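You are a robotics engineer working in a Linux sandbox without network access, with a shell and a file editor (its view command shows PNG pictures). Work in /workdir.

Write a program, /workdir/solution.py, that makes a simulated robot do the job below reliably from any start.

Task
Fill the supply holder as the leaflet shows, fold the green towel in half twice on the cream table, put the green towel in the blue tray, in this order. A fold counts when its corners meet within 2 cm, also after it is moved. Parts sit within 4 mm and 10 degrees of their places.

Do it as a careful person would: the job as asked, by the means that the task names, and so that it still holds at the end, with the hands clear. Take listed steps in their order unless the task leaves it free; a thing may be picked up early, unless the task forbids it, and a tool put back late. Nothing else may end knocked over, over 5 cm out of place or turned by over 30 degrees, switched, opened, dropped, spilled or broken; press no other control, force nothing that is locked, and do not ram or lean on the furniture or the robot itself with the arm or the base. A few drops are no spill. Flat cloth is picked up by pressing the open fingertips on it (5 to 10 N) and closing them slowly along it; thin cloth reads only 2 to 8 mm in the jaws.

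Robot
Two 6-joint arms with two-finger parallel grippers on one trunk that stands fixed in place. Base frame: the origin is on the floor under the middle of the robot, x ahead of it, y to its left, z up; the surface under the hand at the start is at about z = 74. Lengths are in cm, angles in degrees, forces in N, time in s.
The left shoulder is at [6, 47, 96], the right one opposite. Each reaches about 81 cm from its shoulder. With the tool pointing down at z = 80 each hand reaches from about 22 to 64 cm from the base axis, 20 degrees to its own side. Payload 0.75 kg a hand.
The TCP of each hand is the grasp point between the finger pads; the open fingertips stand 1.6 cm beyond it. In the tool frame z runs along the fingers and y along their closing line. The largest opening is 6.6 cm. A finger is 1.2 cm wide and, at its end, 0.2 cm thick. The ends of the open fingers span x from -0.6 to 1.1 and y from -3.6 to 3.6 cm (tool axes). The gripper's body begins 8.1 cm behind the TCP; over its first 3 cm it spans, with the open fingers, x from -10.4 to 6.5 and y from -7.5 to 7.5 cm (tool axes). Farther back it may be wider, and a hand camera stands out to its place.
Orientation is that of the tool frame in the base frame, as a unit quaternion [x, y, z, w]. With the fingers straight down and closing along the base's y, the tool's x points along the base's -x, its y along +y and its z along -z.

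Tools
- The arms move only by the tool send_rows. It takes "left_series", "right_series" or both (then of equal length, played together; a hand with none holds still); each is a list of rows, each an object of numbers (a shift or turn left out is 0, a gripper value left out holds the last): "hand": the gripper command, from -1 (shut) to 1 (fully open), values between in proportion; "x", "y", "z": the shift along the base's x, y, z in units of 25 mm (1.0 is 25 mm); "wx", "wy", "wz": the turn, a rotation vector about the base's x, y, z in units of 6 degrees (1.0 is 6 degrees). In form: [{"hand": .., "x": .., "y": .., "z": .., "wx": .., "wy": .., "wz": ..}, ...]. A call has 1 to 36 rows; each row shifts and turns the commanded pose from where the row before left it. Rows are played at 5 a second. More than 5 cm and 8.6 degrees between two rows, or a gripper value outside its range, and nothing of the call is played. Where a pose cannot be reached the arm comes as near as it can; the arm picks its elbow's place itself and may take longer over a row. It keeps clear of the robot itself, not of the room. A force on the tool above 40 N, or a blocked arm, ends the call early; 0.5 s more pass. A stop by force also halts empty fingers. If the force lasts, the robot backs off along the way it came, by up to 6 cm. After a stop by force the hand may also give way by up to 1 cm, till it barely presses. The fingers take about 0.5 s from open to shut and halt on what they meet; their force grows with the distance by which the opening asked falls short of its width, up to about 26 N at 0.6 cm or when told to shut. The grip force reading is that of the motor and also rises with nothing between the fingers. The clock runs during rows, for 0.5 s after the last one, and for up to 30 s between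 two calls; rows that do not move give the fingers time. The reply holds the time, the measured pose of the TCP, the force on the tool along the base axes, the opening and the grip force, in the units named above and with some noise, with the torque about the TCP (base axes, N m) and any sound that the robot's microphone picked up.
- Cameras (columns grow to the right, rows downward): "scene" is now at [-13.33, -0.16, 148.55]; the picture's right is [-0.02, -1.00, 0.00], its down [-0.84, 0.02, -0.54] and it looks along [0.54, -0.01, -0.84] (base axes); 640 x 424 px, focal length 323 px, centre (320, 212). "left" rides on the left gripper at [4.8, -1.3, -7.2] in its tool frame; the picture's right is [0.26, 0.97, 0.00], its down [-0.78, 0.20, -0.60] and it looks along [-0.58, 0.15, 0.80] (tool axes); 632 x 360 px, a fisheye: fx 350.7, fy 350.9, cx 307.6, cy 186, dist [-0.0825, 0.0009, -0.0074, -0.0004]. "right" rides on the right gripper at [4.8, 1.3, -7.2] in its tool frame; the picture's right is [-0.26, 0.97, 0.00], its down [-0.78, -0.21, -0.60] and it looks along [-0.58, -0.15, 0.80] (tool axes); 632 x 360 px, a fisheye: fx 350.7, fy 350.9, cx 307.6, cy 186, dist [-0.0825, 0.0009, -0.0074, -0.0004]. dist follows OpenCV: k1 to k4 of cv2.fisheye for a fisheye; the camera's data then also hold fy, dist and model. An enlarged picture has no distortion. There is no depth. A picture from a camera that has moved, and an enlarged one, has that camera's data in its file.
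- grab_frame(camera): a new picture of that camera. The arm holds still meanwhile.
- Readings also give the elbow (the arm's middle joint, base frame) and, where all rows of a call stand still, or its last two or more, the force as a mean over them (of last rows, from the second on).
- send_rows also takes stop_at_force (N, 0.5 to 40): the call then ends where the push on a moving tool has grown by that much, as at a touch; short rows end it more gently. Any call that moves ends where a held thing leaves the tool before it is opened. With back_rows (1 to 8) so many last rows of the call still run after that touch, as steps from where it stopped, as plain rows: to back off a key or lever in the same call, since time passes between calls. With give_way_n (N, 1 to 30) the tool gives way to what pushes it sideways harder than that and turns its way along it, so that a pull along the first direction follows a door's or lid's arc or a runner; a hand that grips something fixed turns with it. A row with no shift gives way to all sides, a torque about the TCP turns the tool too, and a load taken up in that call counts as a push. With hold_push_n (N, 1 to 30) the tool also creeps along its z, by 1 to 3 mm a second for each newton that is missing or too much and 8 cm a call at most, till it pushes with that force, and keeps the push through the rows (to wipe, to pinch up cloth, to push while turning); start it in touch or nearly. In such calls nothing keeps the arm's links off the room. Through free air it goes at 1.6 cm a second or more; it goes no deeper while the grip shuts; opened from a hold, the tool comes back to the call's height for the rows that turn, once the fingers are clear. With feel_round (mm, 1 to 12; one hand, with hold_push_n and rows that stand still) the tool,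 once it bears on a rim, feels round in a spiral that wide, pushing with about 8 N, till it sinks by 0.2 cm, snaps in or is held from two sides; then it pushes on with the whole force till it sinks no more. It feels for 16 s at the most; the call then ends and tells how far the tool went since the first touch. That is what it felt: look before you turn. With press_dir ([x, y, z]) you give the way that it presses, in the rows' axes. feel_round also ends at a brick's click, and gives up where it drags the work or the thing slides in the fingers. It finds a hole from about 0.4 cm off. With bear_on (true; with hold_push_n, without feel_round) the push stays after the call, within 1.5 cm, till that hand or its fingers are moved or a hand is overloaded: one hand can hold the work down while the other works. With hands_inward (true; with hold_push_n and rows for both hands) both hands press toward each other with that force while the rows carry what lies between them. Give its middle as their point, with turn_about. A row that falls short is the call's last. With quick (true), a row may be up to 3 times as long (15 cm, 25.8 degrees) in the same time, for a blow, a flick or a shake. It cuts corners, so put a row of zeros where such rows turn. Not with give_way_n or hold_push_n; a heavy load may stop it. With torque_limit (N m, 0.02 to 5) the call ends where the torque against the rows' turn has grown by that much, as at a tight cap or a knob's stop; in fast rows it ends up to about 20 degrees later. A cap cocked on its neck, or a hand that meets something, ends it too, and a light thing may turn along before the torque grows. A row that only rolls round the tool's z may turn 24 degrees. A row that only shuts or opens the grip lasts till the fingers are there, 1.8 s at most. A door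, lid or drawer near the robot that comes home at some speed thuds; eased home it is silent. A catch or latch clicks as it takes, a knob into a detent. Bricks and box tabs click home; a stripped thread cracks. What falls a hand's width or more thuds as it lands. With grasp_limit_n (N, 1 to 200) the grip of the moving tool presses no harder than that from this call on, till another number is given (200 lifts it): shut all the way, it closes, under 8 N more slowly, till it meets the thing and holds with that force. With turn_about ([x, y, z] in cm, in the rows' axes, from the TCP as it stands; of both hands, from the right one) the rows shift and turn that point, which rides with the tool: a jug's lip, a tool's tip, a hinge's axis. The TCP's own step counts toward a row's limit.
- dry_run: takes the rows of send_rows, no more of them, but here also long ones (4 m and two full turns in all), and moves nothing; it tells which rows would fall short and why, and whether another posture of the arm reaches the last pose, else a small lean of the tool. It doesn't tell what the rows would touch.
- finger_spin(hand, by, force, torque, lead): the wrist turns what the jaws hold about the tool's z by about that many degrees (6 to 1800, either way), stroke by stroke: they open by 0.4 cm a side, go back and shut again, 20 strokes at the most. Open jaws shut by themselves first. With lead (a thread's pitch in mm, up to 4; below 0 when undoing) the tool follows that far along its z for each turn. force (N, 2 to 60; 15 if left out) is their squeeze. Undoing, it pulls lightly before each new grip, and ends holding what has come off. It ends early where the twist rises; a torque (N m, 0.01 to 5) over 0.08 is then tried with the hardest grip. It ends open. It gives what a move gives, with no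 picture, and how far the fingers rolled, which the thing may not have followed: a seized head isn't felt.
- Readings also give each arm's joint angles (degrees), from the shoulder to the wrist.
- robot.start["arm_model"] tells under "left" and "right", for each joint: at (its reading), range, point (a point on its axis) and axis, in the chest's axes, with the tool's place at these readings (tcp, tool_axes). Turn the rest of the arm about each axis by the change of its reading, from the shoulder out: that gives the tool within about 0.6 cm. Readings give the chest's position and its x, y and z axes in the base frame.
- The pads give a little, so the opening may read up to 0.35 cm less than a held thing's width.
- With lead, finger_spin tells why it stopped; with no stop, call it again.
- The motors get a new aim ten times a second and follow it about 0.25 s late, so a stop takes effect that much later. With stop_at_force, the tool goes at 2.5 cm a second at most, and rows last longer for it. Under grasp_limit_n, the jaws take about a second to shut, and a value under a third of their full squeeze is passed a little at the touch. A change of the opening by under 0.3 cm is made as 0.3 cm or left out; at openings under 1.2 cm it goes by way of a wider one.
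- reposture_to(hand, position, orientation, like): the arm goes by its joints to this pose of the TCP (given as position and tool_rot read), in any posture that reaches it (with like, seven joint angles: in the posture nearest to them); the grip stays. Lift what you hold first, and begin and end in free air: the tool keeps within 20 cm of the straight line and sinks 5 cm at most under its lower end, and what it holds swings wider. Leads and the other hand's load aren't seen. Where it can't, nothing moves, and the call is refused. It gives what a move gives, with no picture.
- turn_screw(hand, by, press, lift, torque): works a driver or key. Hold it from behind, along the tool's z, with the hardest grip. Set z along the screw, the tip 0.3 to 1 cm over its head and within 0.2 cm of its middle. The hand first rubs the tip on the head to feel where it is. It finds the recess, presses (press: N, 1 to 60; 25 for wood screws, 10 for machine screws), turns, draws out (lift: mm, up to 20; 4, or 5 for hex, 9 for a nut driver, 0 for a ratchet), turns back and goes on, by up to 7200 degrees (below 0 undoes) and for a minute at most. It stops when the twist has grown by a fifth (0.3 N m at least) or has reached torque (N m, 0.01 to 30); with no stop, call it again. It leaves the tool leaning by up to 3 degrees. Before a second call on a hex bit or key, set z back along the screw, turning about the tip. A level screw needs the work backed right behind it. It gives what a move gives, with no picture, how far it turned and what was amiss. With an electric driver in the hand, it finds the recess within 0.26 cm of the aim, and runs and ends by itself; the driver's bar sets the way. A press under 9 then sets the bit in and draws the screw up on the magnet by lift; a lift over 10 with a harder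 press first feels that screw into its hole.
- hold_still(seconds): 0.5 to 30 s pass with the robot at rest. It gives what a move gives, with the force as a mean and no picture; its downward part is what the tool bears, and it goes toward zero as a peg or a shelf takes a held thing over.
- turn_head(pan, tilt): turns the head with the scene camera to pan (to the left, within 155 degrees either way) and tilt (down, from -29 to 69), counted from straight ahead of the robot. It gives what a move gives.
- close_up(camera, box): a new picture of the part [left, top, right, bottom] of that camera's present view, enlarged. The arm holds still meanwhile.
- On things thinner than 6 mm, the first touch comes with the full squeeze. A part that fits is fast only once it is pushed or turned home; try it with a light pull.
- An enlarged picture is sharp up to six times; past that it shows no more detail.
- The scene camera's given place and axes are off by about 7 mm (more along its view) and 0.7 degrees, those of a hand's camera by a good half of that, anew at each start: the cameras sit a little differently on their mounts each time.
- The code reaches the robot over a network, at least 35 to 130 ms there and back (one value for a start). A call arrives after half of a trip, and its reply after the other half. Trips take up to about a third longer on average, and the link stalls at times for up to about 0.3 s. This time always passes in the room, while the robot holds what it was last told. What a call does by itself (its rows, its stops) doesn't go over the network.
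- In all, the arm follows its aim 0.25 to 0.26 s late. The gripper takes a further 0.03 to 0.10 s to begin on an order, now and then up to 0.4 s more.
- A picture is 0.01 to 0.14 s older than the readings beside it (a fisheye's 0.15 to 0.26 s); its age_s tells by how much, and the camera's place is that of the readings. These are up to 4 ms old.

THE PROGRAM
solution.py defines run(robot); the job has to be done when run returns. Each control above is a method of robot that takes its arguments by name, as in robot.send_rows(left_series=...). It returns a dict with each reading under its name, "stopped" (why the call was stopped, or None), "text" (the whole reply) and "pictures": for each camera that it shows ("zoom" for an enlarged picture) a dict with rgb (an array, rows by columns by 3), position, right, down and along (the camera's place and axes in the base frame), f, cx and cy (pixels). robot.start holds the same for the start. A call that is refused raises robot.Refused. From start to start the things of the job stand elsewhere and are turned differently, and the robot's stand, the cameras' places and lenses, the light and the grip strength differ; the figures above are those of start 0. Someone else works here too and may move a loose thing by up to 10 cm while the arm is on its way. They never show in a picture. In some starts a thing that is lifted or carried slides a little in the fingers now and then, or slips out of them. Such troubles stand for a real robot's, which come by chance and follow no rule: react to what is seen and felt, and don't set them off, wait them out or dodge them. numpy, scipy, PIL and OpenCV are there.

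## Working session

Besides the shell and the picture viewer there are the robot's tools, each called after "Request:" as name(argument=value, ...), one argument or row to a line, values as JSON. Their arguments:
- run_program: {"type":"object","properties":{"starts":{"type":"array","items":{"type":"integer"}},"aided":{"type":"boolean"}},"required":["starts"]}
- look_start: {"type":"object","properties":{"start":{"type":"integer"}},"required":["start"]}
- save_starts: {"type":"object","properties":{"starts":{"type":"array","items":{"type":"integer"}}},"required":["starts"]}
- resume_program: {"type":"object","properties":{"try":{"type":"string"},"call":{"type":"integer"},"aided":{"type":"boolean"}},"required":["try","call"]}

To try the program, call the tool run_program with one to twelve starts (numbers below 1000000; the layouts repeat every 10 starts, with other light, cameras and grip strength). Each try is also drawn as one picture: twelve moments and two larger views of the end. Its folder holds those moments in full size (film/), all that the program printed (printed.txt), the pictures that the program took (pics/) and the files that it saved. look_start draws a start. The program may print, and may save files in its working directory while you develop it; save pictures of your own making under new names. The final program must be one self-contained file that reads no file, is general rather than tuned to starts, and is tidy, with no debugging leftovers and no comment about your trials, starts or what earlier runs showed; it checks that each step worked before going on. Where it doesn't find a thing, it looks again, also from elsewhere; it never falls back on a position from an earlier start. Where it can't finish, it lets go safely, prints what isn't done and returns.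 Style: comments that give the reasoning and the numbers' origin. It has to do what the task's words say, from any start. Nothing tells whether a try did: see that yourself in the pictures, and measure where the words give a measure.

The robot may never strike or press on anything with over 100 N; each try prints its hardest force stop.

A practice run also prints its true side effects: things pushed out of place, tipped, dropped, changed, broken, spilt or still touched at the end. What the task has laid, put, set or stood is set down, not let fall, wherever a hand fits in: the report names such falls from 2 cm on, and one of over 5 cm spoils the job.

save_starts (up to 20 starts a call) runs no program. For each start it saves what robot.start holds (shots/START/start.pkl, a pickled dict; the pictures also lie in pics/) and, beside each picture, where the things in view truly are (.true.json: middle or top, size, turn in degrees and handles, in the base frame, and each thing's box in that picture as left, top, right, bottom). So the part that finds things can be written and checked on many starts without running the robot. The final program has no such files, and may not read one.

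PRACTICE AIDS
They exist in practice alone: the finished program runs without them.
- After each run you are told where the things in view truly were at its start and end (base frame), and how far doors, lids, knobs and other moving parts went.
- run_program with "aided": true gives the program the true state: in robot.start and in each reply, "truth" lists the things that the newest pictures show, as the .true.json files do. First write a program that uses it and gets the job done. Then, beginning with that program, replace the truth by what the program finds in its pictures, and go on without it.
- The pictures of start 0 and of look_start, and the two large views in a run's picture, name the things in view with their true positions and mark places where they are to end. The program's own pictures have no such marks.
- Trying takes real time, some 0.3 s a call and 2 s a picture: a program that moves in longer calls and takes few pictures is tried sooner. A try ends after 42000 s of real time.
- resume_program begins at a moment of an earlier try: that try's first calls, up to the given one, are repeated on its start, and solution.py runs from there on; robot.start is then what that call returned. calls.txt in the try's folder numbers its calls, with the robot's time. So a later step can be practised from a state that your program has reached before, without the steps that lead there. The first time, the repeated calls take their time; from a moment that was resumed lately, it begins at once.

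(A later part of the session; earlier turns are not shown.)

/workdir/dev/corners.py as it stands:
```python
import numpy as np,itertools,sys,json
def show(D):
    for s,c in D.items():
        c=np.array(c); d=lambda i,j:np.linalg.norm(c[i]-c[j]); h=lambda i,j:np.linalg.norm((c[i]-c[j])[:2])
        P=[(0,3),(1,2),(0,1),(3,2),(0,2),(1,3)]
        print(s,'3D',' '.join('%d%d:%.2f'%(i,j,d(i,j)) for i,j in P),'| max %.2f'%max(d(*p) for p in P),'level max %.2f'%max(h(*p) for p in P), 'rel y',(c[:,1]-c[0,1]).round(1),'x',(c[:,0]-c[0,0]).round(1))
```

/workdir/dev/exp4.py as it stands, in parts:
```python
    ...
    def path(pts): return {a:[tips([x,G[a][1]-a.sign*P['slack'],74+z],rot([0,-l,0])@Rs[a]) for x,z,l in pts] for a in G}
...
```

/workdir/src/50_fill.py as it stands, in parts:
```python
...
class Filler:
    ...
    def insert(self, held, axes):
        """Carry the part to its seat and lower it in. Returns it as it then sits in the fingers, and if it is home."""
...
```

```bash
cd /workdir && cat > /tmp/c.py <<'EOF'
import sys; sys.path.insert(0,'dev')
from corners import show
show({650:[[32.4, -39.1, 74.6], [32.4, -39.0, 74.8], [32.7, -39.3, 75.3], [32.4, -38.5, 74.5]],
651:[[32.1, -38.1, 74.6], [32.1, -38.0, 74.8], [32.8, -38.4, 75.6], [32.5, -37.7, 74.5]],
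652:[[36.1, -38.7, 74.6], [36.1, -38.6, 76.2], [36.7, -38.5, 77.1], [36.2, -38.8, 74.5]],
653:[[32.6, -37.8, 74.6], [32.6, -37.8, 75.1], [33.1, -38.0, 75.8], [32.6, -37.5, 74.5]],
654:[[32.7, -38.8, 74.6], [32.7, -38.5, 74.9], [33.4, -39.0, 75.9], [33.0, -38.6, 74.5]],
655:[[32.1, -38.2, 74.6], [32.1, -37.9, 74.8], [32.5, -38.1, 75.8], [32.5, -37.9, 74.5]],
656:[[27.3, -38.9, 74.6], [27.4, -38.3, 74.8], [28.0, -38.6, 75.9], [27.4, -38.4, 74.5]],
657:[[42.7, -39.0, 74.5], [42.7, -38.1, 76.4], [42.9, -38.6, 76.5], [43.0, -38.7, 74.5]],
658:[[32.4, -37.7, 74.6], [32.4, -37.1, 74.8], [32.8, -37.3, 75.7], [32.4, -37.3, 74.5]],
659:[[32.5, -38.0, 74.6], [32.5, -37.6, 74.8], [32.9, -37.6, 75.9], [33.0, -37.7, 74.5]],
662:[[37.4, -38.3, 74.5], [42.9, -38.5, 76.8], [44.6, -38.7, 76.4], [37.9, -37.6, 74.5]],
667:[[42.7, -38.1, 74.6], [42.7, -38.1, 75.0], [43.7, -38.9, 75.7], [43.0, -37.9, 74.5]]})
EOF
python3 /tmp/c.py; for s in 652 657 662; do ls runs/111_start$s/pics/*.png | xargs -n1 basename | sed 's/.png//' | tail -52 | tr '\n' ' '; echo; done
```

```text
650 3D 03:0.61 12:0.66 01:0.22 32:1.17 02:0.79 13:0.58 | max 1.17 level max 0.85 rel y [ 0.   0.1 -0.2  0.6] x [0.  0.  0.3 0. ]
651 3D 03:0.57 12:1.14 01:0.22 32:1.34 02:1.26 13:0.58 | max 1.34 level max 0.81 rel y [ 0.   0.1 -0.3  0.4] x [0.  0.  0.7 0.4]
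652 3D 03:0.17 12:1.09 01:1.60 32:2.66 02:2.58 13:1.71 | max 2.66 level max 0.63 rel y [ 0.   0.1  0.2 -0.1] x [0.  0.  0.6 0.1]
653 3D 03:0.32 12:0.88 01:0.50 32:1.48 02:1.32 13:0.67 | max 1.48 level max 0.71 rel y [ 0.   0.  -0.2  0.3] x [0.  0.  0.5 0. ]
654 3D 03:0.37 12:1.32 01:0.42 32:1.51 02:1.49 13:0.51 | max 1.51 level max 0.86 rel y [ 0.   0.3 -0.2  0.2] x [0.  0.  0.7 0.3]
655 3D 03:0.51 12:1.10 01:0.36 32:1.32 02:1.27 13:0.50 | max 1.32 level max 0.50 rel y [0.  0.3 0.1 0.3] x [0.  0.  0.4 0.4]
656 3D 03:0.52 12:1.29 01:0.64 32:1.54 02:1.51 13:0.32 | max 1.54 level max 0.76 rel y [0.  0.6 0.3 0.5] x [0.  0.1 0.7 0.1]
657 3D 03:0.42 12:0.55 01:2.10 32:2.00 02:2.05 13:2.01 | max 2.10 level max 0.90 rel y [0.  0.9 0.4 0.3] x [0.  0.  0.2 0.3]
658 3D 03:0.41 12:1.00 01:0.63 32:1.26 02:1.24 13:0.36 | max 1.26 level max 0.60 rel y [0.  0.6 0.4 0.4] x [0.  0.  0.4 0. ]
659 3D 03:0.59 12:1.17 01:0.45 32:1.41 02:1.42 13:0.59 | max 1.42 level max 0.58 rel y [0.  0.4 0.4 0.3] x [0.  0.  0.4 0.5]
662 3D 03:0.86 12:1.76 01:5.96 32:7.05 02:7.46 13:5.58 | max 7.46 level max 7.21 rel y [ 0.  -0.2 -0.4  0.7] x [0.  5.5 7.2 0.5]
667 3D 03:0.37 12:1.46 01:0.40 32:1.71 02:1.69 13:0.62 | max 1.71 level max 1.28 rel y [ 0.   0.  -0.8  0.2] x [0.  0.  1.  0.3]
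194_right 195_zoom 199_right 200_zoom 203_left 204_zoom 206_right 207_zoom 225_zoom 226_zoom 247_zoom 248_zoom 251_zoom 265_zoom 273_zoom 280_zoom 281_zoom 282_zoom 283_zoom 285_zoom 294_zoom 295_zoom 296_zoom 297_zoom 300_right 303_right 304_zoom 311_zoom 312_zoom 313_zoom 314_zoom 322_zoom 331_zoom 339_zoom 350_zoom 351_zoom 352_zoom 360_zoom 361_zoom 362_zoom 363_zoom 370_zoom 371_zoom 374_right 377_right 378_zoom 384_zoom 385_zoom 388_zoom 389_zoom 390_zoom 391_zoom 
256_zoom 259_left 260_zoom 263_right 264_zoom 281_zoom 282_zoom 302_zoom 303_zoom 306_zoom 321_zoom 328_zoom 335_zoom 336_zoom 337_zoom 338_zoom 340_zoom 349_zoom 350_zoom 351_zoom 352_zoom 355_right 358_right 359_zoom 366_zoom 367_zoom 368_zoom 369_zoom 376_zoom 386_zoom 394_zoom 405_zoom 406_zoom 407_zoom 416_zoom 417_zoom 418_zoom 426_zoom 427_zoom 428_zoom 429_zoom 436_zoom 437_zoom 440_right 443_right 444_zoom 450_zoom 451_zoom 453_zoom 454_zoom 455_zoom 456_zoom 
198_right 199_zoom 203_right 204_zoom 207_left 208_zoom 210_right 211_zoom 230_zoom 231_zoom 252_zoom 253_zoom 256_zoom 270_zoom 278_zoom 285_zoom 286_zoom 287_zoom 288_zoom 290_zoom 299_zoom 300_zoom 301_zoom 302_zoom 305_right 308_right 309_zoom 316_zoom 317_zoom 318_zoom 319_zoom 327_zoom 339_zoom 347_zoom 358_zoom 359_zoom 360_zoom 368_zoom 369_zoom 370_zoom 371_zoom 378_zoom 379_zoom 382_right 385_right 386_zoom 392_zoom 393_zoom 396_zoom 397_zoom 398_zoom 399_zoom 
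```

```bash
cd /workdir && ls runs | tail -15 && ls runs/111_start662/pics | tail -60 | tr '\n' ' ' && cat runs/111_start662/printed.txt && wc -l src/*.py
```

```text
110_start647
110_start648
110_start649
111_start650
111_start651
111_start652
111_start653
111_start654
111_start655
111_start656
111_start657
111_start658
111_start659
111_start662
111_start667
301_zoom.json 301_zoom.png 302_zoom.json 302_zoom.png 305_right.json 305_right.png 308_right.json 308_right.png 309_zoom.json 309_zoom.png 316_zoom.json 316_zoom.png 317_zoom.json 317_zoom.png 318_zoom.json 318_zoom.png 319_zoom.json 319_zoom.png 327_zoom.json 327_zoom.png 339_zoom.json 339_zoom.png 347_zoom.json 347_zoom.png 358_zoom.json 358_zoom.png 359_zoom.json 359_zoom.png 360_zoom.json 360_zoom.png 368_zoom.json 368_zoom.png 369_zoom.json 369_zoom.png 370_zoom.json 370_zoom.png 371_zoom.json 371_zoom.png 378_zoom.json 378_zoom.png 379_zoom.json 379_zoom.png 382_right.json 382_right.png 385_right.json 385_right.png 386_zoom.json 386_zoom.png 392_zoom.json 392_zoom.png 393_zoom.json 393_zoom.png 396_zoom.json 396_zoom.png 397_zoom.json 397_zoom.png 398_zoom.json 398_zoom.png 399_zoom.json 399_zoom.png All done.
   142 src/10_geometry.py
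   364 src/15_things.py
   321 src/20_robot.py
   131 src/30_calib.py
   264 src/40_survey.py
   448 src/50_fill.py
   476 src/60_cloth.py
    37 src/90_main.py
  2183 total
```

```bash
cd /workdir && cat src/60_cloth.py
```

```text
# ---------------------------------------------------------------- folding the towel

# Above the usual 5 to 10 N: some of the push is lost to the joints' friction, and both fingers have to bear.
PRESS = 16
PINCH = 4.5   # opening for the first crease: wider, the fingers gather a lopsided double pleat; narrower, they slip
EMPTY = 0.12  # shut jaws that read less hold nothing: thin cloth reads 0.2 cm or more (task text)
ASIDE = np.array([28.0, -50.0, 100.0])   # where the right hand hides neither towel nor tray from the scene camera


def leaning(degrees):
    """The turn that leans a hand to the left."""
    return rot([-degrees, 0, 0])


class Folder:
    """Folds the towel and takes it to the tray.

    The cloth is stiff and slippery: held by its corners it curls. So the first fold is made by lifting the
    towel along the crease, and the second by carrying one end of the taut strip over to the other. Hanging
    free, the folded layers would shift on each other, so they are led over the tray's wall under a fingertip.
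    """

    def __init__(self, rig, table_edge, tray):
        self.rig, self.arms = rig, (rig.left, rig.right)
        self.near = max(table_edge + 2.0, 32.0)   # the folded towel's near side: close to the robot, for its reach
        # Its middle after the first fold, so that a finger fits between its right end and the tray.
        self.middle = np.clip(tray.pos[1] + Tray.HALF[1] + 5 + TOWEL_SIZE[1] / 2, 0, 4)
        self.overview = None   # the picture in which the tray was last seen

    def carry(self, paths, speed=12):
        if not self.rig.move(paths, speed, cloth=True):
            raise Setback("the arm does not get through with the towel")
        log('  carried',[(a.pose()[0]-p[-1][0],a.width) for a,p in paths.items()]) #DEV

    def press(self, arms, rows=({},) * 6, **options):
        """Play rows for one or both hands while their fingertips bear on what is under them."""
        series = {f"{arm.side}_series": list(rows) for arm in arms}
        return self.rig.call("send_rows", **series, press_dir=[0, 0, -1],
                             **{"hold_push_n": PRESS, **options})["stopped"]

    def touch_down(self, goals, opening, **options):
        """Set the fingertips of one or both hands down at these (point, tool axes) and keep them pressed."""
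        for height, speed in ((2.2, 8), (1.1, 5)):
            self.rig.move({arm: [tips(point, height, axes)] for arm, (point, axes) in goals.items()}, speed, opening)
            opening = None
        self.press(goals, bear_on=True, **options)

    def level(self, arms):
        """Half a degree of tilt leaves one finger in the air; giving way to the torque brings both to bear."""
        self.press(arms, bear_on=True, give_way_n=3)
        log('  level',[(tipof(a),rotvec(a.pose()[1]@DOWN.T),a.reading('force'),a.reading('ft_torque')) for a in arms]) #DEV

    def close(self, arms, opening, steps=np.zeros((11, 6)), **options):
        """Shut the pressed fingers slowly, while the hand makes these steps (turn, shift)."""
        rest = list(zip(np.linspace(opening, 0, 12)[1:], steps))
        shift = np.sum(steps, axis=0)[3:]
        goal, way = arms[0].read_pose()[0] + shift, np.r_[0, 0, 0, unit(shift)]
        # The call ends early whenever the pleat gives, as if something had left the fingers: go on from there.
        while rest and self.press(arms, [{"hand": hand_value(w), **row(step)} for w, step in rest] + [{}],
                                  grasp_limit_n=200, **options):
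            log('  closing',self.rig.state['stopped'][:60],[a.width for a in arms]) #DEV
            rest = [(w, step) for w, step in rest[1:] if w < max(arm.width for arm in arms) - 0.1]
            # A stop also unwinds the soft arm, so the way that was lost is made up first.
            lost = (goal - arms[0].read_pose()[0]) @ way[3:] - sum(step @ way for _, step in rest)
            rest[:2] = [(w, step + np.clip(lost / 2, 0, 1) * way) for w, step in rest[:2]]
            log('  lost',lost,self.rig.state['stopped'][50:]) #DEV
        self.rig.call("send_rows", **{f"{arm.side}_series": [{"hand": -1}] for arm in arms})
        log('  shut',[(tipof(a),a.width,rotvec(a.pose()[1]@DOWN.T)) for a in arms]) #DEV
        self.check_held(arms)

    @staticmethod
    def check_held(arms):
        if min(arm.width for arm in arms) < EMPTY:
            raise Setback("the towel is not in the fingers")

    def sweep(self, seen, edge, inward, axes, pin, opening, thickness, wind):
        """Gather all layers at an edge: the outer finger slides on the bare table and pushes them against the
        inner one, which stands still on them, pin cm from the edge. Pinched from above, only the top layer
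        would come."""
        arm, across = self.rig.right, np.cross(inward, UP)
        tilts = np.minimum(np.degrees(np.arctan2(thickness, np.linspace(opening, 0, 12))), 8)
        def rep(name): #DEV
            t,R,w=tipof(arm),arm.pose()[1],arm.width; e=[t+sg*w/2*R[:,1]*np.sign(R[:,1]@inward) for sg in (1,-1)] #DEV
            log('  SW',name,'w',w,'tilt',round(float(rotvec(R@axes.T)@across),1),'in',round(float((e[0]-edge)@inward),2),'out',round(float((e[1]-edge)@inward),2),'F',round(-(inward@arm.reading('force')),1),arm.reading('force')[2],'T',round(-(across@arm.reading('ft_torque')),2)) #DEV
        point, tilted = edge + inward * (pin - opening / 2), rot(across * tilts[0]) @ axes
        arm.go(tips(point, 5.5, tilted), speed=17, opening=opening)
        check_unmoved(self.rig, seen.view, seen.outline, "green", "towel")
        self.touch_down({arm: (point, tilted)}, opening)
        self.level([arm])
        rep('level'); record(arm,'level',edge=edge,inward=inward) #DEV
        # The soft arm has to be wound up against the outer finger's friction, and tilted to keep that finger down.
        early = wind * (np.arange(11) < 3) / 3
        self.close([arm], opening, [np.r_[across * tilt, inward * (shift - TIP * np.radians(tilt))]
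                                    for tilt, shift in zip(np.diff(tilts) + 2 * early, opening / 22 + early)])
        rep('end'); record(arm,'shut') #DEV

    def let_out(self, way):
        """Undo a sweep: the inner finger pins the layers, so that none slips back while the hem unrolls."""
        arm = self.rig.right
        self.press([arm], [{}] * 6, hold_push_n=6, bear_on=True)
        record(arm,'pinned'); log('   tip',tipof(arm),arm.reading('force')) #DEV
        self.press([arm], [{"hand": hand_value(w), **row(np.r_[0, 0, 0, 0.5 * way])}
                           for w in np.linspace(1.2, 6.4, 6)] + [{}] * 2,
                   hold_push_n=6, bear_on=True)   # the hand moves as fast as that finger opens the other way
        record(arm,'opened'); log('   tip',tipof(arm),arm.reading('force'),self.rig.state['stopped']) #DEV
        tcp, axes = arm.pose()
        arm.go((tcp + 7 * UP, axes), (tcp + 14 * UP, axes), speed=15)

    def look(self, low, high):
        """What shows of the towel between these two corners on the table."""
        box = block(at(low, TABLE), at(high, TABLE + 3))
        return Towel(self.rig.zoom(box), box)

    def find(self, size, what):
        """The towel, which should now be about this long along x and y."""
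        towel = look_for(self.rig, find_towel, "the towel")
        log('SEEN',what,towel.size,towel.corners[:,:2].ravel(),cs(self.rig)); keept(towel); scene(self.rig,what,towel.view) #DEV
        if np.abs(towel.size - size).max() > 3.5:
            raise Trouble(f"the towel does not lie {what}: it measures {towel.size[0]:.0f} by {towel.size[1]:.0f} cm")
        return towel

    def pinch(self):
        """Pinch the flat towel on its long middle line, 3 cm from each end. Returns both (point, tool axes)."""
        right, towel = self.rig.right, self.find(TOWEL_SIZE, "flat")
        first_sighting(right, towel)
        for y in (-3, -15):   # the right arm's postures in the two later grasps
            xy = (max(self.near + 6, towel.middle[0] - 8), towel.middle[1] + y)
            right.go(right.reachable(xy, 14, DOWN), right.reachable(xy, 9, DOWN), speed=17)
            sight_towel(right, towel)
        ends = (towel.corners[0] + towel.corners[3]) / 2, (towel.corners[1] + towel.corners[2]) / 2
        along, goals = unit(ends[0] - ends[1]), {}
        ahead = np.cross(along, UP)
        for arm, end in zip(self.arms, ends):
            middle = np.mean([towel.edge(end - arm.sign * 2.7 * along, way) for way in (ahead, -ahead)], axis=0)
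            # Pressed down, the soft arm creeps 0.45 cm forward; the half degree relieves the nearer finger.
            goals[arm] = (middle - (0.1 + 0.1 * arm.sign) * ahead,
                          rot(0.5 * along) @ tool(heading(along) - 90 - arm.sign * 90))
        self.rig.move({arm: [tips(point, 14, axes), tips(point, 7, axes)]
                       for arm, (point, axes) in goals.items()}, 17, PINCH)
        for arm in self.arms:
            sight_towel(arm, towel)
        c0=corners(self.rig) #DEV
        self.rig.move({arm: [tips(point, 5, axes)] for arm, (point, axes) in goals.items()}, 17)
        self.touch_down(goals, PINCH)
        self.level(self.arms)
        self.close(self.arms, PINCH)
        scene(self.rig,'pinched',self.rig.zoom(block(towel.outline.min(0),towel.outline.max(0)+[0,0,3]))); log('PINCH',(corners(self.rig)-c0)[[0,3,1,2],0]) #DEV
        return goals

    def first_fold(self):
        """Lift the towel by its middle line till the halves hang together, and lay them down away from the robot."""
        goals = self.pinch()
        half = norm(self.arms[0].pose()[0] - self.arms[1].pose()[0]) / 2 + 0.1

        def over(arm, x, z, lean):   # x from the crease's place
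            return arm.reachable((self.near + 14 + x, self.middle + arm.sign * half), z,
                                 rot([0, lean, 0]) @ tool(-arm.sign * 90))

        lay = [(-21, 17, 0), (-21, 14.5, 0), (-12.3, 10.3, 6), (-7.3, 5, 12)]
        self.carry({arm: [tips(point, 6, axes), tips(point, 17, axes)] for arm, (point, axes) in goals.items()})
        scene(self.rig,'hanging',self.rig.zoom(np.mean([g[0] for g in goals.values()],0)+block([-6,-22,0],[6,22,19]))); c=corners(self.rig); log('HANG',c[3]-c[0],c[2]-c[1],[a.width for a in self.arms]) #DEV
        self.check_held(self.arms)
        self.carry({arm: [over(arm, *p) for p in lay] for arm in self.arms})
        self.carry({arm: [over(arm, -3.3, 2.5, 14), over(arm, -1.3, 1.8, 14)] for arm in self.arms})
        self.rig.call("send_rows", **{f"{arm.side}_series": [{"hand": hand_value(2.5)}, {}] for arm in self.arms})
        self.rig.move({arm: [over(arm, 2.7, 2.5, 10), over(arm, 2.7, 10, 0)] for arm in self.arms}, 14)
        self.retire()

    def retire(self):
        """Park both hands by way of the table's near side, well clear of the holder."""
        self.rig.move({arm: [arm.ready] for arm in self.arms}, 17)
        self.rig.park()

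    def smooth_crease(self):
        """The first crease stands as a stiff tube, which would buckle aside in the second fold: press it flatter."""
        strip = self.find(TOWEL_SIZE / [2, 1], "folded once")
        ahead, left = strip.axes.T[:2]
        self.rig.move({arm: [arm.ready] for arm in self.arms}, 17, FULL)
        for offsets in ((14, -5), (9.5, -9.5), (5, -14)):
            spots = [strip.edge(strip.middle + y * left, -ahead, 3) + 13.2 * ahead for y in offsets]
            goals = {arm: (spot, arm.reachable(spot, 2, tool(heading(ahead)))[1])
                     for arm, spot in zip(self.arms, spots)}
            above = {arm: [tips(spot, 5, axes)] for arm, (spot, axes) in goals.items()}
            self.rig.move(above, 17)
            self.touch_down(goals, None, hold_push_n=12)
            self.rig.move(above, 12)
        self.retire()

    def raise_end(self, strip):
        """Take the strip's right end and draw it up till the left end lies in front of the robot, where the
        right hand reaches it. Returns the strip's x and the hand's axes."""
        guide, arm = self.arms
        ahead, left = strip.axes.T[:2]
        # The strip is 13.8 cm wide. Held in its middle, the end stays flat; held off it, the longer side droops.
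        end = strip.edge(strip.edge(strip.corners[1] + 5 * ahead + 4 * left, -ahead) + 6.9 * ahead, -left)
        # A left fingertip rides on the other end, or its two layers would shift on each other as they are dragged.
        spot = strip.edge(strip.edge(strip.corners[0] + 5 * ahead - 4 * left, -ahead) + 6 * ahead, left) - 4 * left
        x = (spot[0] + 0.9 + end[0]) / 2
        # The lean that the far end of the fold needs is kept from the start, so that the held end stays level.
        back = rot([0, -arm.lean_for((x, 0.5), 0.5, DOWN), 0])
        pin = 5.05   # with less the lower layer slips out; with more the strip creases lengthwise
        self.rig.move({hand: [hand.ready] for hand in self.arms}, 17)
        self.sweep(strip, end, left, back @ tool(heading(ahead)), pin, opening=6.0, thickness=0.11, wind=0.15)
        slanted = guide.reachable((x, -4), 5, leaning(20) @ DOWN)[1]   # leaning away from the right hand
        guide.go(tips(spot, 12, slanted), tips(spot, 5, slanted), speed=17, opening=0)
        self.touch_down({guide: (spot, slanted)}, None, hold_push_n=6)
        log('  guide',tipof(guide)-spot,guide.reading('force'),'back',rotvec(back)) #DEV
        height, length = guide.fingertips()[2] - TABLE, spot[1] - end[1] - 5.3
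        # The guide's y, the held end's height, the length that the hanging curve takes up, and the hand's lean.
        path = ((12.5, 7, 3.5, -10), (3.5, 13, 5.8, -20), (-4, 17, 7.6, -15))
        self.carry({arm: [arm.reachable((x, y - length + less), z, leaning(lean) @ back @ DOWN)
                          for y, z, less, lean in path],
                    guide: [tips((x - 0.9, y), height, slanted) for y, *_ in path]}, speed=9)
        log('  guided',tipof(guide),guide.reading('force')) #DEV
        guide.go(tips(guide.fingertips(), 5, slanted), tips((x - 3, 10), 14, slanted), guide.ready, speed=17)
        snap(self.rig,'HUNG',np.array([x,-15,TABLE+4]),17) #DEV
        self.check_held([arm])
        return x, back @ DOWN

    def second_fold(self):
        """Raise the strip's right end, carry it over to the left end as that is seen to lie, and lay it on it."""
        arm = self.rig.right
        x, axes = self.raise_end(self.find(TOWEL_SIZE / [2, 1], "folded once"))
        region = (x - 13, -8), (x + 12, 8)
        tail = self.look(*region)
        log('dragged',0,cs(self.rig)); log('  seen',tail.corners[:,:2].ravel()); keept(tail) #DEV
        side = [tail.edge(tail.corners[0] + 5 * AHEAD - back * LEFT, -AHEAD, 0.5) for back in (1.5, 7)]
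        turn = np.clip(heading(side[0] - side[1]) - 91, -12, 12)   # the towel's own edge runs a degree askew
        ahead, left = rot([0, 0, turn]).T[:2]
        # The held end lands 0.6 cm beyond the hand's line, and more the more the drag has turned the tail.
        end = tail.edge(side[0] + (6.3 - 0.03 * turn) * ahead, left)
        log('  turn',round(turn,1),'end',end) #DEV

        def over(short, z, lean):
            return arm.reachable(end - short * left, z, rot([0, 0, turn]) @ leaning(lean) @ axes)

        # An arc that keeps the strip just slack.
        self.carry({arm: [over(19.3, 17, 0), over(12.3, 11, 10), over(6.9, 5.5, 10)]})
        self.carry({arm: [over(3.45, 1.5, -2)]}, speed=8)   # the gathered hem unrolls over these last centimetres
        log('  down',tipof(arm)-end); scene(self.rig,'down',self.rig.zoom(end+block([-9,-14,0],[10,4,3]))) #DEV
        self.let_out(left)
        arm.go(over(22, 14, 0), speed=17, opening=0)
        snap(self.rig,'LET',end-8*LEFT,14) #DEV
        point = at(self.look(*region).corners[0] + 1.3 * ahead - 1.8 * left, TABLE)
        self.pat(point, DOWN, 7 * left)
        self.rig.park()

    def pat(self, point, axes, stroke):
        """A grip leaves the layers' ends bent up: brush over them with this stroke and press them flat at the point."""
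        arm, floor = self.rig.right, point[2] - TABLE
        log('  before pat',point,cs(self.rig)) #DEV
        arm.go(*(tips(point - stroke, floor + z, axes) for z in (9, 4)), speed=17, opening=0)
        arm.go(tips(point - stroke, floor + 2.3, axes), tips(point, floor + 1.4, axes), speed=5)
        self.press([arm], hold_push_n=6, bear_on=True)
        log('   pat',tipof(arm)-point,arm.reading('force')); record(arm,'pat') #DEV
        arm.go(tips(point, floor + 9, axes), speed=12)

    def set_on(self, spot, axes, slant=np.zeros(3)):
        """Press the open right hand on the folded towel, coming down with this shift over the last 2 cm."""
        arm, floor = self.rig.right, spot[2] - TABLE
        arm.go(tips(spot - slant, floor + 7, axes), speed=17, opening=FULL)
        arm.go(tips(spot - slant, floor + 3.2, axes), speed=8)
        arm.go(tips(spot, floor + 1.3, axes), speed=5)
        self.press([arm], hold_push_n=8, bear_on=True)
        self.press([arm], hold_push_n=8, bear_on=True, give_way_n=3)
        snap(self.rig,'pressed',spot+5*LEFT,14) #DEV

    def slide(self, shift, turn=0.0):
        """Shift and turn the towel under that hand, and take the hand away. So pressed, the layers move as one."""
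        arm, rows = self.rig.right, min(int(norm(shift) / 0.6) + 3, 35)
        p0=tipof(arm) #DEV
        step = np.r_[0, 0, turn, shift + 0.6 * unit(shift)] / rows   # the soft arm trails by 0.6 cm
        self.press([arm], [row(step)] * rows + [{}], hold_push_n=8, bear_on=True)
        log('slid',shift,tipof(arm)-p0-shift,arm.reading('force'),self.rig.state['stopped']) #DEV
        tcp, axes = arm.pose()
        arm.go((tcp + 8 * UP, axes), (ASIDE, axes), speed=17)

    def line_up(self):
        """Slide the folded towel square in front of the robot, where the left hand can go all the way with it."""
        arm, pack = self.rig.right, self.find(TOWEL_SIZE / 2, "folded twice")
        spot, turn = at(pack.middle, TABLE), heading(pack.axes[:, 0])
        goal = at([min(spot[0], self.near + 8), 1.5], TABLE)
        if norm(goal - spot) > 1.5 or abs(turn) > 5:
            axes = arm.reachable(np.maximum(spot, goal), 0, tool(turn))[1]
            arm.go(arm.ready, tips(spot, 7, axes), speed=17, opening=FULL)
            check_unmoved(self.rig, pack.view, pack.outline, "green", "towel")
            self.set_on(spot, axes)
            self.slide(goal - spot, -turn)

    def see_tray(self):
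        self.overview = self.rig.zoom(OVERVIEW)
        return look_for(self.rig, find_tray, "the tray", self.overview).levelled()

    def check_tray(self, tray):
        """Make sure that the tray still stands where it was last seen. Its far wall hides 3 cm of the table."""
        foot = tray.world(block(at(-Tray.HALF, 0), at(Tray.HALF, 0)))
        check_unmoved(self.rig, self.overview, np.vstack([foot, foot + 3 * AHEAD]), "blue", "tray")

    def move_tray(self, goal):
        """Take the tray by the middle of a long wall, and lead it over the table till it has this pose."""
        arm, tray = self.rig.right, self.see_tray()
        turn = heading(goal.axes[:, 0]) - heading(tray.axes[:, 0])
        if norm(tray.pos - goal.pos) < 1 and abs(turn) < 4:
            return tray

        def hold(share, z):   # the grip on the tray when it has gone this share of the way
            now = tray.posed(tray.pos + share * (goal.pos - tray.pos), rot([0, 0, share * turn]) @ tray.axes)
            return tips(now.world([0, Tray.WALL / 2 - Tray.HALF[1], 0]), z, now.axes @ DOWN)

        for z in (14, 7):
            arm.go(hold(0, z), speed=17, opening=FULL)
            sight_thing(arm, arm.look(), tray, 1.2)
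        self.check_tray(tray)
        arm.go(hold(0, 5.5), hold(0, 1.7), speed=8, opening=2.4)   # narrow enough to pass beside a towel in it
        arm.grip(0)
        log('  tray grip',arm.width,arm.reading('gripper_force'),tray.local(tipof(arm)),arm.reading('force')) #DEV
        arm.go(*(hold(share, 2.0) for share in np.linspace(0, 1, 7)), hold(1, 1.7), speed=8)
        log('  tray led',arm.width,goal.local(tipof(arm)),rotvec(arm.pose()[1]@(goal.axes@DOWN).T),arm.reading('force'),self.rig.state['stopped']) #DEV
        snap(self.rig,'led',goal.pos,17); log('  true tray',truth(self.rig,'blue tray')) #DEV
        arm.grip(2.4)
        arm.go(hold(1, 7), hold(1, 14), (ASIDE, hold(1, 0)[1]), speed=15)
        tray = self.see_tray()
        log('TRAYMOVE',goal.local(tray.pos),heading(tray.axes[:,0])-heading(goal.axes[:,0]),truth(self.rig,'blue tray')) #DEV
        if norm(tray.pos - goal.pos) > 2 or norm(rotvec(tray.axes @ goal.axes.T)) > 7:
            raise Setback("the tray has not followed the hand")
        return tray

    def dock(self):
        """Bring the tray end on to the folded towel's closed end: crosswise it is too narrow for the towel."""
        pack = self.find(TOWEL_SIZE / 2, "folded twice")
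        left = pack.axes[:, 1]
        # 4.5 cm of bare table are left between them for the fingers, and for lifting the end over the wall.
        return self.move_tray(Tray(pack.edge(pack.middle, -left) - (4.5 + Tray.HALF[0]) * left,
                                   pack.axes @ rot([0, 0, -90])))

    def clamp(self):
        """Renew the left fingertip's push, which fades when the soft arm is moved or the other one is stopped."""
        self.press([self.rig.left], [{}] * 4, hold_push_n=10, bear_on=True)

    def thin_out(self, left, axes):
        """Let all but the outermost loop slip from the right hand: a thick wad would be drawn out of the clamp."""
        arm, grip = self.rig.right, self.rig.right.fingertips()
        arm.go(tips(grip - 0.2 * left, 1.6, axes), speed=5)
        for _ in range(4):
            if arm.width < 0.45:   # one loop reads 0.2 to 0.4 cm
                break
            arm.grip(1.7)
            arm.go(tips(grip - 0.6 * left, max(arm.fingertips()[2] - TABLE + 0.5, 2.3), axes), speed=5)
            arm.grip(0)
            log('  jiggled',arm.width,round(tipof(arm)[2]-TABLE,2)) #DEV
        self.check_held([arm])

    def lead_over(self, tray):
        """Lift the folded towel's closed end over the tray's wall, while a left fingertip clamps its corners."""
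        (guide, arm), pack = self.arms, self.find(TOWEL_SIZE / 2, "folded twice")
        ahead, left = pack.axes.T[:2]
        # The clamp is far enough from the corners to bear on all four layers: the outer ones end 1.5 cm short.
        spot = pack.edge(pack.edge(pack.corners[0] + 4 * ahead - 4 * left, -ahead) + 4 * ahead, left) - 2.8 * left
        wall, square = tray.world([-Tray.HALF[0], 0, 0]), tool(heading(ahead))

        def beside(point, out):   # the point moved along the towel till it is this far outside that wall
            return point + (out - (point - wall) @ left) * left

        slanted = guide.reachable(beside(spot, 3), 1, leaning(26) @ DOWN)[1]   # clear of the right hand
        guide.go(guide.ready, tips(spot, 12, slanted), tips(spot, 5, slanted), speed=17, opening=0)
        self.touch_down({guide: (spot, slanted)}, None, hold_push_n=10)
        log('  guide',tipof(guide)-spot,guide.reading('force')) #DEV
        arm.go(arm.ready, speed=17)
        self.sweep(pack, pack.edge(pack.middle + 0.3 * ahead, -left), left, square, 4.6,
                   opening=5.3, thickness=0.5, wind=0.2)
        grip, clamp = arm.fingertips(), guide.fingertips()
        self.clamp()
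        self.thin_out(left, square)
        self.check_tray(tray)
        snap(self.rig,'freed',pack.middle,15) #DEV
        start, length = (grip - wall) @ left, (clamp - grip) @ left
        log('  start',start,length,guide.reading('force')) #DEV
        inside = 1.5 - length   # with the clamp 3 cm outside, the way over the wall takes up 1.5 cm more

        def follow(*points):   # the held end's distance from the wall, its height, its lean, and the clamp's distance
            self.carry({arm: [tips(beside(grip, out), z, leaning(lean) @ square) for out, z, lean, _ in points],
                        guide: [tips(beside(clamp, out), clamp[2] - TABLE, slanted) for *_, out in points]}, speed=7)
            log('  guided',(tipof(guide)-wall)@left,tipof(guide)[2]-clamp[2],guide.reading('force'),(tipof(arm)-wall)@left) #DEV
            self.clamp()

        # The towel stays just taut between the hands, so that its lower layers do not sag against the wall.
        follow((start - 0.7, 3.5, 0, start + length - 0.3), (start - 3, 8, -8, start + length - 4.2))
        self.check_held([arm])
        follow((inside + 7, 8, -12, 8), (inside + 1.5, 5, -20, 4), (inside, 2.5, -25, 3), (inside, 0.6, -25, 3))
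        snap(self.rig,'in',wall,14) #DEV
        away = leaning(-25) @ square
        arm.send([{"hand": hand_value(w)} for w in (1.2, 1.6, 2.0, 2.4)] + [{}])
        arm.go(tips(beside(grip, inside - 3), 6, away), tips(beside(grip, inside - 8), 13, away), speed=12)
        snap(self.rig,'dropped',wall,14) #DEV

    def ends(self, tray):
        """How far the towel's two ends lie from the tray's left end, along its middle line."""
        box = tray.world(block([-12, -8, 0], [12, 8, 3]))
        pack, along = Towel(self.rig.zoom(box), box), tray.axes[:, 0]
        # On blue, the outline is drawn 0.7 cm too wide.
        return [tray.local(pack.edge(tray.pos, way * along, 3))[0] - 0.7 * way + Tray.HALF[0] for way in (-1, 1)]

    def draw_in(self, tray):
        """Press on the end that lies on the tray's floor, release the clamp, and draw the rest over the wall."""
        guide, arm = self.arms
        axes, along, end = tray.axes @ DOWN, tray.axes[:, 0], self.ends(tray)[1]
        log('  end',-end) #DEV
        if end < 5:
            raise Setback("the towel has not come over the tray's wall")
        spot = tray.on_floor(max(end - 4.3, 6.5))   # off the crease, and off the slope under the wall
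        arm.go(tips(spot + 4 * along, 12, axes), speed=17, opening=FULL)
        # The fingers come down towards the wall, or they would draw the bridging top layers out of the clamp.
        self.set_on(spot, axes, -2.5 * along)
        point, slanted = guide.fingertips(), guide.pose()[1]
        guide.go(tips(point + LEFT, 5, slanted), tips(point + 10 * LEFT, 14, slanted), guide.ready, speed=17)
        self.slide((26.5 - end) * along)   # the end stops about 3 cm short of that, as the tray yields a little
        snap(self.rig,'drawn',tray.pos,15) #DEV

    def load(self):
        """Get the folded towel into the tray. What already stands right is left so when this is tried again."""
        self.line_up()
        tray = self.dock()
        self.lead_over(tray)
        self.draw_in(tray)

    def square_up(self):
        """Even the layers' ends by sliding them back against the tray's wall, as with a stack of paper."""
        for _ in range(4):
            tray = self.see_tray()
            (gap, end), along = self.ends(tray), tray.axes[:, 0]
            log('  ENDS',gap,end,13-trel(self.rig)[1]) #DEV
            self.set_on(tray.on_floor(max(end - 6, 6.5)), tray.axes @ DOWN)
            if end > TOWEL_SIZE[1] / 2 + 1.3:   # there is room for the whole towel, so no tail leans on the wall
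                # At the corners the gap is about 0.9 cm less than measured: the longest layers give that much.
                self.slide((Tray.WALL - gap) * along)
                snap(self.rig,'squared',tray.pos,15); log('  GAP',13-trel(self.rig)[1]) #DEV
                return
            self.slide((24.5 - end) * along)
        raise Trouble("the towel does not slide into the tray")

    def flatten(self):
        """Press the corners flat in the tray, keeping the fingers off its walls."""
        arm, tray, room = self.rig.right, self.see_tray(), Tray.HALF - 2.3
        corner = tray.local(look_for(self.rig, find_towel, "the towel").corners[0])[:2]
        point = tray.world(at(np.clip(corner + [2.3, 1.3], -room, room), Tray.FLOOR))
        log('  patpoint',tray.local(point),tray.local(corners(self.rig)[2])) #DEV
        self.pat(point, arm.reachable(point, 1, tray.axes @ DOWN)[1], -1.5 * tray.axes[:, 0])
        arm.go((ASIDE, tray.axes @ DOWN), speed=17)
        snap(self.rig,'patted',tray.pos,15) #DEV

    def transfer(self):
        """Put the folded towel in the tray, which is fetched for that and in any case put back."""
        savecal(self.rig,edge=self.near-2); before(self) #DEV
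        home = self.see_tray()
        t0=trayat(self.rig) #DEV
        try:
            for step in (self.load, self.square_up, self.flatten):
                persist(self.rig, step)
        except (Trouble, self.rig.robot.Refused):
            self.rig.withdraw()
            raise
        finally:
            persist(self.rig, self.move_tray, home)
        self.rig.park()
        snap(self.rig,'END',home.pos,15); log('TRAY',trayat(self.rig)-t0,trel(self.rig)) #DEV

    def check_stowed(self):
        """The crease may stand 2.5 cm over the tray's wall, so the outlines are compared as the camera sees them."""
        tray, towel = self.see_tray(), look_for(self.rig, find_towel, "the towel")
        room = tray.world(block(at(-Tray.HALF - 0.5, 0), at(Tray.HALF + 0.5, Tray.HEIGHT + 2.5)))
        hull = cv2.convexHull(towel.view.project(room).astype(np.float32))
        inside = [cv2.pointPolygonTest(hull, uv, False) >= 0 for uv in towel.view.project(towel.outline).tolist()]
        log('STOWED',np.mean(inside),towel.size) #DEV
        if np.mean(inside) < 0.95:
            raise Trouble("the towel does not lie within the tray")
```

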